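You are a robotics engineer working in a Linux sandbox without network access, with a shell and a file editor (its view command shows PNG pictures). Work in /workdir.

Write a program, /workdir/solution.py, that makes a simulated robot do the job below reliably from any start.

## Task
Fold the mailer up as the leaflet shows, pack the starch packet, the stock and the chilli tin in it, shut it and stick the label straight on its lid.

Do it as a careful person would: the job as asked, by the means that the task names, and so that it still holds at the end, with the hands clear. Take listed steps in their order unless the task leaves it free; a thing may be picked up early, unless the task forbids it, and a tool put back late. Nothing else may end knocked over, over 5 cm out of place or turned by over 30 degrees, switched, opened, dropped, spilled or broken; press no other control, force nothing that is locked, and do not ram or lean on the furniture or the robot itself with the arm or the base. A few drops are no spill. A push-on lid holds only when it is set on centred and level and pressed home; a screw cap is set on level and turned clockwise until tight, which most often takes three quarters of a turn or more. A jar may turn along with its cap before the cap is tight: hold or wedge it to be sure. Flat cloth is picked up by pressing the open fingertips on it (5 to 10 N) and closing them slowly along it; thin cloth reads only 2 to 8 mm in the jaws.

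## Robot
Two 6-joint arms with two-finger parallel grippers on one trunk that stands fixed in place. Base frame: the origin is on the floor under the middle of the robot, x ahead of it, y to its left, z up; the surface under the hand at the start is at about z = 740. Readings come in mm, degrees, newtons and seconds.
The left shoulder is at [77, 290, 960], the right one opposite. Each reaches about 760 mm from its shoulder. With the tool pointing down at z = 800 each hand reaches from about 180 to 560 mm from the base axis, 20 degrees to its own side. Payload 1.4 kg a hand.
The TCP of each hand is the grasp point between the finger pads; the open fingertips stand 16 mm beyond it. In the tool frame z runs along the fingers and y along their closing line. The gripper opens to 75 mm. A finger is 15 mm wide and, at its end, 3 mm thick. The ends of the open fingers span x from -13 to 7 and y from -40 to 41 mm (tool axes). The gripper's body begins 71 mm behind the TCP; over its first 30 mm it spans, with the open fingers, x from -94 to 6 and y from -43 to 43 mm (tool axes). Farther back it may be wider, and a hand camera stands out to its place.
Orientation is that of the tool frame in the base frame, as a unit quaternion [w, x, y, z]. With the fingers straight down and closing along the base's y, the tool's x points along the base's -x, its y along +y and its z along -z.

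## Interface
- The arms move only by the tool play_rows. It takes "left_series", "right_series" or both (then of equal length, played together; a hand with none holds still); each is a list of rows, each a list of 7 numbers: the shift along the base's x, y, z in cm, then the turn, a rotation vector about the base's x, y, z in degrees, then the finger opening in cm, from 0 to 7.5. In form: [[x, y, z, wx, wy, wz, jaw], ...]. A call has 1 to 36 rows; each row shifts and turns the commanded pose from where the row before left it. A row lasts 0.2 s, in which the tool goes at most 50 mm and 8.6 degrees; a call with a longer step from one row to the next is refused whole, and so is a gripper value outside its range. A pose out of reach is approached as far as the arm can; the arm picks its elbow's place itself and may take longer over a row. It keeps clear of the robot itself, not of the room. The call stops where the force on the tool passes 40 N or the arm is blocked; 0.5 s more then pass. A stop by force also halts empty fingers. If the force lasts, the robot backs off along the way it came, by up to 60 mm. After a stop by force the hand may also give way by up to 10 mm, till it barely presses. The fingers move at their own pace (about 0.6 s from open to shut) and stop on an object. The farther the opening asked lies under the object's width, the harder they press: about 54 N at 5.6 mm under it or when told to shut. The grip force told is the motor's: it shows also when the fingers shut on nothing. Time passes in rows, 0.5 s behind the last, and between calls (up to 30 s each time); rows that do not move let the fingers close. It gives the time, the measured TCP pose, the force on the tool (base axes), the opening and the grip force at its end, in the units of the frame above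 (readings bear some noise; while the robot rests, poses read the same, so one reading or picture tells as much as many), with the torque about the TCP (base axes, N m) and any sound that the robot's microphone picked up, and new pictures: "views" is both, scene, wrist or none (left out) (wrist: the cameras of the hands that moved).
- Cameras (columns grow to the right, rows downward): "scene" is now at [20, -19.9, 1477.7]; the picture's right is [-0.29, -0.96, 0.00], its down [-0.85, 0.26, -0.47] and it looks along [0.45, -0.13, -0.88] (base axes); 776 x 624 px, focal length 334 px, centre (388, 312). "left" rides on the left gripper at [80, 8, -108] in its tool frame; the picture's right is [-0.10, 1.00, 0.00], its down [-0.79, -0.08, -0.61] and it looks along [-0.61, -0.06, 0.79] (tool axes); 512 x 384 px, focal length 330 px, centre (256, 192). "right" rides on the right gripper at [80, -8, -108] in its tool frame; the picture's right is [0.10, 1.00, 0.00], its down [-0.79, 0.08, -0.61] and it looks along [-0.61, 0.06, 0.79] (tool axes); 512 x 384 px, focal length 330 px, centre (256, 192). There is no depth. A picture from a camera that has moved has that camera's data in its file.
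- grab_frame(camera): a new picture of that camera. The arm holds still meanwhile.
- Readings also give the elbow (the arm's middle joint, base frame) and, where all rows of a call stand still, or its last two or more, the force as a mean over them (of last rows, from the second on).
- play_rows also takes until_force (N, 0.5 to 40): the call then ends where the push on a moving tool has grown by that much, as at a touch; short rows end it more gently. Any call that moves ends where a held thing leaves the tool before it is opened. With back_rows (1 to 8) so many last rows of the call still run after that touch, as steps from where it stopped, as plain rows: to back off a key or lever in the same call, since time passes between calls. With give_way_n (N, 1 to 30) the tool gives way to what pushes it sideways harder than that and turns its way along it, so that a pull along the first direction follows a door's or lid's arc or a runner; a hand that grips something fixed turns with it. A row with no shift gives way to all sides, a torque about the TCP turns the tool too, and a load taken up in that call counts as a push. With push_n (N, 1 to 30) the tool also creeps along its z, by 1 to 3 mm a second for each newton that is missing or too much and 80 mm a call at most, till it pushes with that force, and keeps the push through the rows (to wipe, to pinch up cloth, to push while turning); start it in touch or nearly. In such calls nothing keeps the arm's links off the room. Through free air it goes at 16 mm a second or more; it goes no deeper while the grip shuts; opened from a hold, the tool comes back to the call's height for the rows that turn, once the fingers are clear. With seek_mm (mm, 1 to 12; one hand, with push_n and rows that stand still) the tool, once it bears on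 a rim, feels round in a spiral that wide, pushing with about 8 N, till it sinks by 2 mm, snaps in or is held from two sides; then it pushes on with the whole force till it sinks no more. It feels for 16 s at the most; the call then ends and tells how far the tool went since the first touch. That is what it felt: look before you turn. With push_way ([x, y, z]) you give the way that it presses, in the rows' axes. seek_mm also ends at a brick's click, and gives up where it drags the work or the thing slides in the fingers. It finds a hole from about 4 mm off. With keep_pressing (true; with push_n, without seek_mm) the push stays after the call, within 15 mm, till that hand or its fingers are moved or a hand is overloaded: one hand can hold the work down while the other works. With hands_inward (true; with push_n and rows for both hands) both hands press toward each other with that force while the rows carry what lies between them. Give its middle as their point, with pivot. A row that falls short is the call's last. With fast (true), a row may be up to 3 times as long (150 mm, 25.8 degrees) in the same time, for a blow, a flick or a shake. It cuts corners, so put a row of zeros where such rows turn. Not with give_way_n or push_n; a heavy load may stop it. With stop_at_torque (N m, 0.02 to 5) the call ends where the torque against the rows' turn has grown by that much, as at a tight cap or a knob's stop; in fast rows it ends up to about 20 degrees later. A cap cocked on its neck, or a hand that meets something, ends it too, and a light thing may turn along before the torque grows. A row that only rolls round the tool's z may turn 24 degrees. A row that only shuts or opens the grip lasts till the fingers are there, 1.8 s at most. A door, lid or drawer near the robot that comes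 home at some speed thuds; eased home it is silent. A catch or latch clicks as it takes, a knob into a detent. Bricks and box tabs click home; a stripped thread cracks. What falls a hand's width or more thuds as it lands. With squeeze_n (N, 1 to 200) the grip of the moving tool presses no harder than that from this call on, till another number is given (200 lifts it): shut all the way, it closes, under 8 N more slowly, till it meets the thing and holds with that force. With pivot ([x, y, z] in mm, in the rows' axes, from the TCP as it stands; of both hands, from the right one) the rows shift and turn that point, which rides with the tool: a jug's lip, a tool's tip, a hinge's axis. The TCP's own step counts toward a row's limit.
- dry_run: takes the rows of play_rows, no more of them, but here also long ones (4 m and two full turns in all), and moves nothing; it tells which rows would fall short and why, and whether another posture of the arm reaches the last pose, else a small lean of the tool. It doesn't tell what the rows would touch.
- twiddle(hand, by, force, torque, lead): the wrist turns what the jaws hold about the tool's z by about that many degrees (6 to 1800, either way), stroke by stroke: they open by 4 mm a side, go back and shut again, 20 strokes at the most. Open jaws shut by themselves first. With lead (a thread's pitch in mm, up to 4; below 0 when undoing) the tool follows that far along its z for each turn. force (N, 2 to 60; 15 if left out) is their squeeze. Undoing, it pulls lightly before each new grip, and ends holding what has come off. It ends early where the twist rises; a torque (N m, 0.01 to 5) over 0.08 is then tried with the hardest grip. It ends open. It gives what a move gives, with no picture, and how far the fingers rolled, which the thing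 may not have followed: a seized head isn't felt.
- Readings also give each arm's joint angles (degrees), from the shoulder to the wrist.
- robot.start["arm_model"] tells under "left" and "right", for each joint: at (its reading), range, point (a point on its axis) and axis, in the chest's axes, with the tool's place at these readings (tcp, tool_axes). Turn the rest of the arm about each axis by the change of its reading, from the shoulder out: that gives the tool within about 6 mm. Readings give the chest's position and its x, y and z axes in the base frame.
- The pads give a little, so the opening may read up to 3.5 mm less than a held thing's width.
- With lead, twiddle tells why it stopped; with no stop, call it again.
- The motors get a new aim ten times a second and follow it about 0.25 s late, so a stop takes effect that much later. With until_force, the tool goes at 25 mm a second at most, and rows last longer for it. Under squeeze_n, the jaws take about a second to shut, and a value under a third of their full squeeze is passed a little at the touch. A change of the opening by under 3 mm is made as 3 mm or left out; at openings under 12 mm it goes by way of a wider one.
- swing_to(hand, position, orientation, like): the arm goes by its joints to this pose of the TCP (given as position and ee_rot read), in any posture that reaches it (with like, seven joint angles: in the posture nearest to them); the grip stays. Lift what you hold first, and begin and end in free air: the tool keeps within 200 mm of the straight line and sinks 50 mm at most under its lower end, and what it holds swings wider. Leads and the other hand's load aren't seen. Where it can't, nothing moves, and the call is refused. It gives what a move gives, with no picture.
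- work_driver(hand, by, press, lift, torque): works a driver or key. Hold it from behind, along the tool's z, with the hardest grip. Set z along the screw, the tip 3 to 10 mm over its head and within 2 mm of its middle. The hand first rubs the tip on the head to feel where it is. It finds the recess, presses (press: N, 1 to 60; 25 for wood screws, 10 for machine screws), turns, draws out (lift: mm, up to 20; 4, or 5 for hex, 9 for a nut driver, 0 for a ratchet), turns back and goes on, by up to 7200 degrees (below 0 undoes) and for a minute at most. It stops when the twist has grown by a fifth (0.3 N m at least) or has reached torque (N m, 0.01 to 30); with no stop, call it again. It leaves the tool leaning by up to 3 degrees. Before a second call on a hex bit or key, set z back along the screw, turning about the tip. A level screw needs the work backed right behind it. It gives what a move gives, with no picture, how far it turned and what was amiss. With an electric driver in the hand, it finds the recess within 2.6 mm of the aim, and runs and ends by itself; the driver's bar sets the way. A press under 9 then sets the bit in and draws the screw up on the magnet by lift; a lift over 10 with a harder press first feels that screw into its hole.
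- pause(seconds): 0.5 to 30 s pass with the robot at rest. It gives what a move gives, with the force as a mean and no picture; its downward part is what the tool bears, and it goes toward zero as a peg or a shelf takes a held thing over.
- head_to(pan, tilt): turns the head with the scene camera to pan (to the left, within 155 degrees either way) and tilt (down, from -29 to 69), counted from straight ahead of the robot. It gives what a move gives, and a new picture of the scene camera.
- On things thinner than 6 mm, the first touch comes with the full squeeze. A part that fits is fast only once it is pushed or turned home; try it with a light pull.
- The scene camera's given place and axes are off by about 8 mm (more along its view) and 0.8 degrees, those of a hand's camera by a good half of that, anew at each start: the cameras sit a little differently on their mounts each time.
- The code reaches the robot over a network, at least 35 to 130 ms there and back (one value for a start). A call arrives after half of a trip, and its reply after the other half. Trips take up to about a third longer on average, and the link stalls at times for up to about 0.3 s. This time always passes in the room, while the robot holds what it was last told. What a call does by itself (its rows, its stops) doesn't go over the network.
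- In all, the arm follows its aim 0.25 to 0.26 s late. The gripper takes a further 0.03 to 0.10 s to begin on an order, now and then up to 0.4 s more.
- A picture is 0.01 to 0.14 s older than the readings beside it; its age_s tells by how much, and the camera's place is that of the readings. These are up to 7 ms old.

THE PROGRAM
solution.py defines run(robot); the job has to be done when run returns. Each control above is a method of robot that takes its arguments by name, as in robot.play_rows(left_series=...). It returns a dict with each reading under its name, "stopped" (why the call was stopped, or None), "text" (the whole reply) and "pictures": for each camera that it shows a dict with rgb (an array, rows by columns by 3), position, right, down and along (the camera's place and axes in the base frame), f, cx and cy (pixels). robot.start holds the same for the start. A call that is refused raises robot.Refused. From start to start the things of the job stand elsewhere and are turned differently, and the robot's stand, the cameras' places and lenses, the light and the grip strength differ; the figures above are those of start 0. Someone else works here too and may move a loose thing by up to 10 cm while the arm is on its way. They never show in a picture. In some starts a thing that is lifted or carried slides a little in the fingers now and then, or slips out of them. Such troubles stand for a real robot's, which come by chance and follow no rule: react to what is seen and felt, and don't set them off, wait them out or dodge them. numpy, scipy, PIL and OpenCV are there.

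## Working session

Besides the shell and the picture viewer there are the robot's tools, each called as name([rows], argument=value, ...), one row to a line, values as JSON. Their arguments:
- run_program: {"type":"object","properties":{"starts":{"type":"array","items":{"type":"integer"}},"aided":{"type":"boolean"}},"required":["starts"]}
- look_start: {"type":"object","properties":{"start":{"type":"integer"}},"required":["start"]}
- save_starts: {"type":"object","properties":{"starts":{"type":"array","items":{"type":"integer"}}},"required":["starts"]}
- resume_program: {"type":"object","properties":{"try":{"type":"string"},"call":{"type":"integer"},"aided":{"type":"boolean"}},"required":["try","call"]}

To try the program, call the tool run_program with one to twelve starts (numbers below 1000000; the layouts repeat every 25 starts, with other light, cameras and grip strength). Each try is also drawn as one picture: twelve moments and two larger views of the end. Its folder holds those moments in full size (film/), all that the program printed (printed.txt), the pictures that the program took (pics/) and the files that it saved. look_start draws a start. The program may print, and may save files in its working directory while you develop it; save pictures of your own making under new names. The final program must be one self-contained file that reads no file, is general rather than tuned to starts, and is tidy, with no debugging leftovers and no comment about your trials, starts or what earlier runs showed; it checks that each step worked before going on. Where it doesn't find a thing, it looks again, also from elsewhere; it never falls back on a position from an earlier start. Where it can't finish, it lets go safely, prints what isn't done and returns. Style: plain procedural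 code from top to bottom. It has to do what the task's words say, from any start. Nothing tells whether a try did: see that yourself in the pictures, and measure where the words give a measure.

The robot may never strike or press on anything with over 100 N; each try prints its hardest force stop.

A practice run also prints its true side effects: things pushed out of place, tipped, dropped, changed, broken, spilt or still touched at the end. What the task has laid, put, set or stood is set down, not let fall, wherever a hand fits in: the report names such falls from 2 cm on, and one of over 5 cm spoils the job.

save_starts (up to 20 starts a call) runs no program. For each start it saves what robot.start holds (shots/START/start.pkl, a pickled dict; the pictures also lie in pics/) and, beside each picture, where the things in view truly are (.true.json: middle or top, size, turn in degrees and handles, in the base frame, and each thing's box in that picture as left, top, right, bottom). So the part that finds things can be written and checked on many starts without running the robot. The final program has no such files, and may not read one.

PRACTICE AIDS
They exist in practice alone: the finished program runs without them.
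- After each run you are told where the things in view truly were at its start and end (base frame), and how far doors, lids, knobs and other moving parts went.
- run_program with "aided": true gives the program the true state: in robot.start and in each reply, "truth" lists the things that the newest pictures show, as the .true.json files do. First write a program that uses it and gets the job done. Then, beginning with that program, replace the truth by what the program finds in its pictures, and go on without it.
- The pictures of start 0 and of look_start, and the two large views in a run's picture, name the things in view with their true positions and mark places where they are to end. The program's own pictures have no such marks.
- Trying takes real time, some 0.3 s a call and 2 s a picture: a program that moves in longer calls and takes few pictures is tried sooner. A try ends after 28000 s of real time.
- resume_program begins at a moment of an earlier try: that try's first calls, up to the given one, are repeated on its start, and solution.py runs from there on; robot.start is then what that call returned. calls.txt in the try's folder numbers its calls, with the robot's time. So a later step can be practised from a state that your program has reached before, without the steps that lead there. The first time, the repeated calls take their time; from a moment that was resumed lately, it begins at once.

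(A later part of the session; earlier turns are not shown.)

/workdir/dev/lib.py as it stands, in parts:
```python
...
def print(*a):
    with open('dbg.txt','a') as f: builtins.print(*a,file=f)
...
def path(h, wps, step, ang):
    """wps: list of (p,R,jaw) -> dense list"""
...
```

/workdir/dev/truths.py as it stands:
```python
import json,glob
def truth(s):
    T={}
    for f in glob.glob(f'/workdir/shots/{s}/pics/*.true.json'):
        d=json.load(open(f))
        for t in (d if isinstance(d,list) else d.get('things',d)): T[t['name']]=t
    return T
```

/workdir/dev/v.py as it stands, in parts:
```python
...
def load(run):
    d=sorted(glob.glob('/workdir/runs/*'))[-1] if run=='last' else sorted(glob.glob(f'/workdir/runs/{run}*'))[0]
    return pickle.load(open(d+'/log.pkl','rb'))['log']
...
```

View /workdir/start0/pics/000_scene.png

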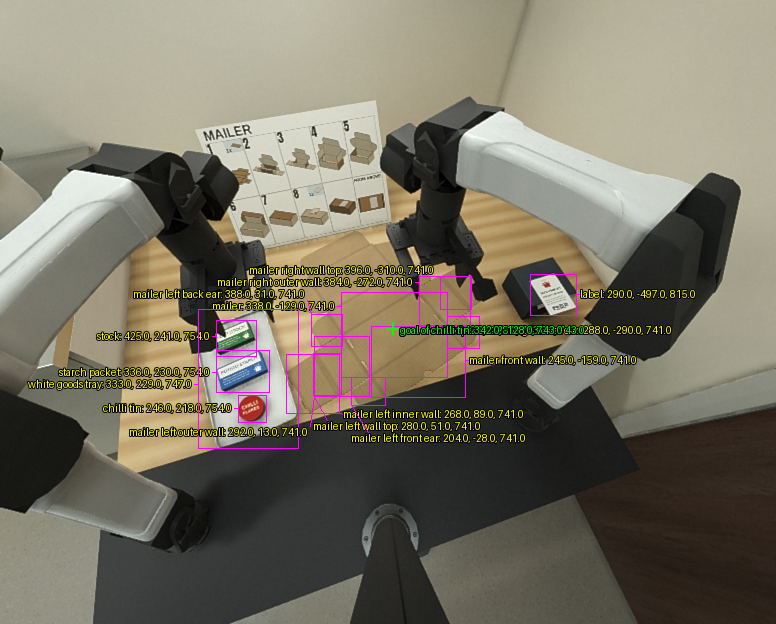

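```bash
cd /workdir; cat /tmp/t2.py; echo ------; cat /tmp/t4.py; echo -----; cat /tmp/t5.py; echo ----; cat runs/056_start1/solution.py; ls runs/055_start2 runs/055_start2/film; for r in 020 022 028 030 037 041 043 044 049; do echo "== $r"; tail -n +4 runs/${r}_start2/solution.py; done
```

```text
import sys,time; sys.path.insert(0,'dev')
from v import *
from model import *
rng=np.random.default_rng(0); out=[]; ims=[]
for st in (1,5,8,12,17,27):
    L=load(f'056_start{st}'); t=[t for t in L[-1]['r']['truth'] if t['name']=='mailer'][0]
    for cam in ('left','right'):
        es=[e for e in L if cam in e['r'].get('pictures',{})]
        warm=np.percentile([np.percentile(tones(e['r']['pictures'][cam]['rgb'])[1],80) for e in es],50)
        for e in es[:-1]:
            r=e['r']; t0=time.time(); v=make_view(r['pictures'][cam],warm,.6,True); S['reply']=r; p,R=measured(1 if cam=='left' else -1); v['pivot']=p+R@[2,0,16]
            x0=np.zeros(VIEWS+6); x0[:3]=*t['centre'][:2],740; x0[5]=t['yaw']+90
            sg=np.full(len(x0),1e-3); sg[VIEWS:]=[7,7,7,3,3,3]; W=np.diag(sg**-2.)
            c=[refine([v],search([v],y,np.diag(sg)*.3,500,rng,1)[0],x0,W) for y in search([v],x0,np.diag(sg),8000,rng,8)]
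            sc=[agreement([v],linearise([v],y))-.5*(y-x0)@W@(y-x0) for y,_ in c]; x,N=c[int(np.argmax(sc))]
            ed=linearise([v],x)[0]; f=lookup(v['fine'],ed['bins'],ed['pixels']); q=(f>.05).sum()/max(1,(f!=0).sum())
            out.append(dict(st=st,cam=cam,n=e['n'],x=x,N=N[VIEWS:,VIEWS:],q=q,cnt=(f>.05).sum(),view={k:v[k] for k in('position','axes','f','centre','pivot','rgb')},joints=np.delete(r[cam+'_joint angles'],2),F=r[cam+'_wrist_force'],p=p,R=R,width=r[cam+'_width']))
            if st==12 and cam=='left':
                print(e['n'],x[VIEWS:],np.sqrt(np.diag(np.linalg.inv(N)))[VIEWS:],round(q,2),(f>.05).sum(),np.sort(sc)[::-1][:5],round(time.time()-t0,2)); ims+=overlay([v],x,1.5)
pickle.dump(out,open('/tmp/cal.pkl','wb')); write(grid(ims[:15],5))
print(np.histogram([o['q'] for o in out],np.arange(0,1.01,.1))[0])
------
import sys,time; sys.path.insert(0,'dev')
from v import *
from model import *
np.set_printoptions(precision=2)
out=pickle.load(open('/tmp/cal.pkl','rb'))
def basis(o):
    side=1 if o['cam']=='left' else -1; p,R,pts,ax=forward(side,o['joints']); tip=o['view']['pivot']; cam=o['view']['position']
    Jq=np.hstack([np.radians(np.cross(ax,tip-pts)),ax]).T
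    Jm=np.vstack([np.hstack([R.T,np.zeros((3,3))]),np.hstack([np.radians(np.cross(R.T,tip-cam)),R.T])]).T
    g=lambda c:np.cross(ax,(c-pts)/1000)@[0,0,-1]
    return Jq,Jm,g,p,R,pts
def solve(feat,verbose=True,noise=(1.,.25),base=False):
    groups=sorted({(o['st'],o['cam']) for o in out}); starts=sorted({o['st'] for o in out}); nf=feat(out[0]).shape[1]; n=len(groups)*12+len(starts)*3+nf
    prior=np.r_[np.tile([2]*6+[4,4,4,.5,.5,.5],len(groups)),np.tile([.4,.4,.3],len(starts)),[30]*nf]; A=[]; 
    for o in out:
        Jq,Jm=basis(o)[:2]; a=np.zeros((6,n)); k=groups.index((o['st'],o['cam']))*12; a[:,k:k+6]=Jq; a[:,k+6:k+12]=Jm
        k=len(groups)*12+starts.index(o['st'])*3; a[0,k]=a[1,k+1]=a[5,k+2]=1; a[:3,k+2]=np.radians(np.cross([0,0,1],o['view']['pivot']-o['x'][:3]))
        if nf: a[:,-nf:]=feat(o)
        A.append(a)
    w=np.ones(len(out))
    for it in range(5):
        N=np.diag(prior**-2.); b=np.zeros(n); Ws=[np.linalg.inv(np.linalg.inv(o['N'])*.5+np.diag([noise[0]**2]*3+[noise[1]**2]*3)) for o in out]
        for o,a,W,k in zip(out,A,Ws,w): N+=k*a.T@W@a; b+=k*a.T@W@o['x'][VIEWS:]
        th=np.linalg.solve(N,b); r=np.array([o['x'][VIEWS:]-a@th for o,a in zip(out,A)]); c=np.array([x@W@x for x,W in zip(r,Ws)]); w=1/(1+c/15)
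    print('rms',np.sqrt((r**2).mean(0)),'mad',np.median(abs(r),0)*1.48,'chi',np.median(c).round(1),'feat',th[n-nf:],'+-',np.sqrt(np.diag(np.linalg.inv(N)))[n-nf:])
    if verbose:
        for i,g in enumerate(groups): print(g,th[i*12:i*12+6],th[i*12+6:i*12+12])
    return r
if __name__=='__main__':
    print('raw',np.mean([o['x'][VIEWS:] for o in out],0),np.std([o['x'][VIEWS:] for o in out],0))
    solve(lambda o:np.zeros((6,0)),False)
    def f1(o):
        Jq,Jm,g,p,R,pts=basis(o); h=g(p+R@[-15,0,-100]); return (Jq*h)[:,1:]
    solve(f1,False)
    def f2(o):
        Jq,Jm,g,p,R,pts=basis(o); h=g(p+R@[-15,0,-100]); return np.hstack([(Jq*h)[:,1:],(Jq*np.tanh(h/.01))[:,1:],(Jq*g(pts[3]))[:,1:3],(Jq*g(pts[2]))[:,1:2]])
    r=solve(f2)
-----
import sys; sys.path.insert(0,'/tmp')
from t4 import *
from scipy.optimize import least_squares
def run(kinds,noise=(.5,.15),show=False):
    R_=[];TH=[]
    for g in sorted({(o['st'],o['cam']) for o in out}):
        os=[o for o in out if (o['st'],o['cam'])==g]; side=1 if g[1]=='left' else -1
        Ws=[np.linalg.cholesky(np.linalg.inv(np.linalg.inv(o['N'])*.5+np.diag([noise[0]**2]*3+[noise[1]**2]*3))).T for o in os]
        A=[]
        for o in os:
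            Jq,Jm,gr,p,R,pts=basis(o); q=o['joints']; tip=o['view']['pivot']; cols=[Jq*3,Jm*[4,4,4,.5,.5,.5]]
            B=np.zeros((6,3)); B[0,0]=B[1,1]=.4; B[5,2]=.3; B[:3,2]=.3*np.radians(np.cross([0,0,1],tip-o['x'][:3])); cols.append(B)
            h=gr(p+R@[-15,0,-100])
            if 'grav' in kinds: cols.append((Jq*h)[:,1:5]*6)
            if 'gain' in kinds: cols.append(Jq*(q-[20,40,90,50,90,0])*.02)
            if 'ecc' in kinds: cols+= [Jq*np.sin(np.radians(q))*1,Jq*np.cos(np.radians(q))*1]
            if 'ecc2' in kinds: cols+= [Jq*np.sin(np.radians(2*q))*.5,Jq*np.cos(np.radians(2*q))*.5]
            if 'lash' in kinds: cols.append((Jq*np.tanh(h/.01))[:,3:]*.5)
            if 'links' in kinds:
                d=np.diff(pts,axis=0)[[1,2,3]]; cols.append(np.vstack([(d/np.linalg.norm(d,axis=1)[:,None]).T*2,np.zeros((3,3))]))
            if 'base' in kinds: cols.append(np.vstack([np.hstack([np.eye(3)*2,np.zeros((3,3))]),np.hstack([np.radians(np.cross(np.eye(3),tip-pts[0])),np.eye(3)])*.5]).T)
            if 'f' in kinds:
                d=o['view']['axes'][:,2]; dist=(o['view']['position'][2]-740)/max(.3,-d[2]); cols.append(np.r_[d*dist*.01,0,0,0][:,None])
            A.append(np.hstack(cols))
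        w=np.ones(len(os)); n=A[0].shape[1]
        for it in range(5):
            N=np.eye(n)+sum(k*(W@a).T@(W@a) for a,W,k in zip(A,Ws,w)); b=sum(k*(W@a).T@W@o['x'][VIEWS:] for a,W,k,o in zip(A,Ws,w,os))
            th=np.linalg.solve(N,b); r=np.array([o['x'][VIEWS:]-a@th for o,a in zip(os,A)]); w=1/(1+np.array([((W@x)**2).sum() for x,W in zip(r,Ws)])/25)
        for a,W,k,o in zip(A,Ws,w,os):
            t=np.linalg.solve(N-k*(W@a).T@(W@a),b-k*(W@a).T@W@o['x'][VIEWS:]); R_.append([*(o['x'][VIEWS:]-a@t),o['n'],side,((W@(o['x'][VIEWS:]-a@t))**2).sum()])
        TH.append(th)
    R_=np.array(R_); print(kinds,'LOO mad',np.median(abs(R_[:,:6]),0)*1.48,'chi',np.median(R_[:,8]).round(1))
    if show:
        for n in range(3,20): m=R_[R_[:,6]==n]; x=m[:,:6]*np.where(m[:,7:8]>0,1,[1,-1,1,-1,1,-1]); print(n,x.mean(0),x.std(0))
    return np.array(TH)
for k in ([],['grav'],['gain'],['ecc'],['ecc2'],['lash'],['links'],['base'],['f'],['grav','gain','lash','links','base','f']): T=run(k); print('     ',T.mean(0)[15:],T.std(0)[15:])
run([],show=True)
----
import sys; sys.path.insert(0,'/workdir/dev')
from steps import *
def run(robot): harness(robot,main)
def main():
    t=H['truth']['mailer']; S['mailer']=(np.array([390,np.clip(t['centre'][1],-60,60),740.]),np.eye(3))
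    move({s:[pose(s,[-20,330,250],tool(0,10),75)] for s in NAME},free=True)
    S['reply']=S['robot'].head_to(pan=0,tilt=60)
    P=[(0,140,170,tool(0,10),75),(-40,120,110,tool(0,25),75),(60,130,100,tool(0,0),40),(0,130,100,tool(0,45),0),
       (-30,130,110,tool(-45,15),75),(0,130,110,tool(-90,0),75),(-60,130,100,tool(-90,35,0),60),(0,130,130,tool(-90,45,-90),60),(30,140,120,spin(1,-30)@tool(-90,30,-90),30),
       (0,150,130,spin(0,-50)@tool(0,22),64),(0,130,120,spin(0,-20)@tool(0,22),64),(-20,130,110,tool(45,10),75),(-40,130,110,tool(90,8,-90),75),(30,140,140,tool(90,55,-90),50),(-30,130,110,tool(70,20),50),(100,130,110,tool(0,30),75),(0,140,170,tool(0,10),75)]
    for u,v,z,R,J in P:
        move({s:[pose(s,[u,v,z],R,J)] for s in NAME},rest=1,free=True,views='wrist'); st()
    move({s:[pose(s,[-20,330,250],tool(0,10),75)] for s in NAME},free=True,views='both')
runs/055_start2:
calls.txt
dbg.txt
film
film.png
log.pkl
pics
printed.txt
solution.py

runs/055_start2/film:
00_573s.png
01_587s.png
02_591s.png
03_593s.png
04_595s.png
05_596s.png
06_602s.png
07_610s.png
08_614s.png
09_619s.png
10_621s.png
11_621s.png
== 020
def main():
    true_frame()
    move({s:[park(s)] for s in NAME},views='both'); st()
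    drag(370,-30); mark('aligned')
    back_ear(LEFT); move({s:[park(s)] for s in NAME},views='both'); st(); true_frame(); mark('left ear')
    back_ear(RIGHT); move({s:[park(s)] for s in NAME},views='both'); st(); true_frame(); mark('right ear')
== 022
def main():
    back_wall(415,-30); look('back raised')
    front_wall(); look('front wall')
== 028
def main():
    true_frame(); front_fold()
== 030
def main():
    true_frame(); holder(LEFT,0,160); move({RIGHT:rise(RIGHT,150)}); front_ear(RIGHT,93,-42); mark('right ear')
    true_frame(); holder(RIGHT,0,160); move({LEFT:rise(LEFT)}); front_ear(LEFT,ang('front wall'),ang('left front ear')); mark('left ear')
== 037
def fine(tag): dbg(tag,[ang('left '+n) for n in ('outer wall','wall top','inner wall')],S['reply']['left_width'],S['reply']['left_finger_force']); st()
def main():
    p,R,jaw,push=S['aim'][LEFT]
    for f in (5,12,25,200):
        move({LEFT:[(p,R,0,push)]*5},squeeze_n=f,views='wrist'); fine(f'squeeze {f}')
    for i in range(2):
        move({LEFT:[(p,R,13,push)]*3},views='wrist'); fine('open')
        move({LEFT:[(p,R,0,push)]*5},squeeze_n=10,views='wrist'); fine('again')
    move({LEFT:[(p,R,0,push*0)]},5); mark('clicked')
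    let_go(LEFT,40,70); move({LEFT:rise(LEFT,150)},views='both'); st('left off')
    let_go(RIGHT,30,70); move({RIGHT:rise(RIGHT,150)},views='both'); st('right off')
    look('end')
== 041
def main():
    true_frame()
    side_roll2(RIGHT); mark('rolled'); true_frame()
    latch(RIGHT); mark('latched')
    let_go(LEFT,40,70); look('end')
== 043
def main():
    true_frame(); move({RIGHT:[pose(RIGHT,[-60,300,190],tool(0,10,-90),50)]})
    pack('starch packet',43,52); true_frame(); pack('stock',-43,50); true_frame(); spread(); true_frame(); pack('chilli tin',0,54)
    look('packed')
    for n in ('starch packet','stock','chilli tin'):
        o,A=S['mailer']; t=H['truth'][n]; dbg(n,A.T@(t['centre']-o),t['yaw'],t['tilt'])
== 044
def main():
    true_frame(); move({LEFT:[pose(LEFT,[-30,300,150],tool(0,22),50)]})
    move({RIGHT:[pose(RIGHT,[-30,200,170],tool(0,22),44)]})
    wall_holder(RIGHT); shift_box(RIGHT,365,0); mark('held')
    wing_fork(LEFT); mark('left wing')
    let_go(RIGHT,40,70); move({RIGHT:[pose(RIGHT,[-50,110,130],tool(0,22),44),pose(RIGHT,[-50,260,150],tool(0,22),44)]},views='both'); true_frame()
    wing_fork(RIGHT); mark('right wing'); wing_release(RIGHT); mark('right released')
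== 049
def main():
    H['brief']=1; true_frame(); tuck_break(RIGHT); mark('broken')
    lean_lid(LEFT,45); true_frame(); mark('leaned')
    tuck_fork(RIGHT); mark('corner')
```

```bash
cd /workdir; cat dev/lay.py; python3 -c "
import sys; sys.path.insert(0,'dev')
from truths import truth
import json
T=truth(0)
for k,v in T.items(): print(k,{a:b for a,b in v.items() if a not in('name',)}) if not k.startswith('mailer ') or 'lid' in k else None
import pickle
s=pickle.load(open('shots/0/start.pkl','rb')); p=s['pictures']['left']; print({k:v for k,v in p.items() if k!='rgb'}); print(s['left_position'],s['left_ee_rot'],s['left_joint angles'])
"
```

```text
import sys; sys.path.insert(0,'/workdir/dev')
from vis import *
ims=[]
for s in range(25):
    st0=pickle.load(open(f'/workdir/shots/{s}/start.pkl','rb')); pic=st0['pictures']['scene']
    im=ortho(pic,[0,0,740],[0,-1,0],[-1,0,0],(-650,650),(-1000,-100),0.3,grid=0).copy()
    for x in (200,400,600,800): cv2.line(im,(0,int((1000-x)*.3)),(12,int((1000-x)*.3)),(255,0,0))
    cv2.line(im,(195,0),(195,270),(0,255,255)); cv2.putText(im,str(s),(3,15),0,0.6,(255,0,0),2)
    ims.append(im)
write(np.vstack([np.hstack(ims[i*5:i*5+5]) for i in range(5)]))
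mailer {'centre': [338.0, -129.0, 741.0], 'size': [226.0, 123.0, 3.0], 'yaw': -72.0, 'tilt': 0, 'foot_top_z': [740.0, 743.0], 'box': [0, 0, 159, 155]}
starch packet {'centre': [336.0, 230.0, 754.0], 'size': [100.0, 52.0, 20.0], 'yaw': -79.0, 'tilt': 0, 'foot_top_z': [744.0, 764.0], 'box': [310, 30, 414, 106]}
stock {'centre': [425.0, 241.0, 754.0], 'size': [85.0, 50.0, 20.0], 'yaw': -79.0, 'tilt': 0, 'foot_top_z': [744.0, 764.0], 'box': [324, 114, 400, 170]}
chilli tin {'centre': [246.0, 218.0, 754.0], 'size': [54.0, 54.0, 20.0], 'yaw': -82.0, 'tilt': 0, 'foot_top_z': [744.0, 764.0], 'box': [344, 0, 371, 4]}
label {'centre': [290.0, -497.0, 815.0], 'size': [66.0, 95.0, 0.0], 'yaw': -88.0, 'tilt': 0, 'foot_top_z': [814.0, 816.0]}
white goods tray {'centre': [333.0, 229.0, 747.0], 'size': [170.0, 290.0, 14.0], 'yaw': -82.0, 'tilt': 0, 'foot_top_z': [740.0, 754.0], 'box': [270, 0, 453, 184]}
{'position': array([ 225.5,  142.2, 1116.1]), 'right': array([ 0.1039,  0.9945, -0.008 ]), 'down': array([ 0.7871, -0.0773,  0.6119]), 'along': array([ 0.608 , -0.0699, -0.7909]), 'f': 329.9, 'cx': 256.0, 'cy': 192.0, 'age_s': 0.068}
[305.2, 132.2, 1008.6] [-0.001, 0.003, 1.0, -0.004] [29.9, 13.9, 0.0, 82.5, 83.5, 89.5, 29.7]
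```

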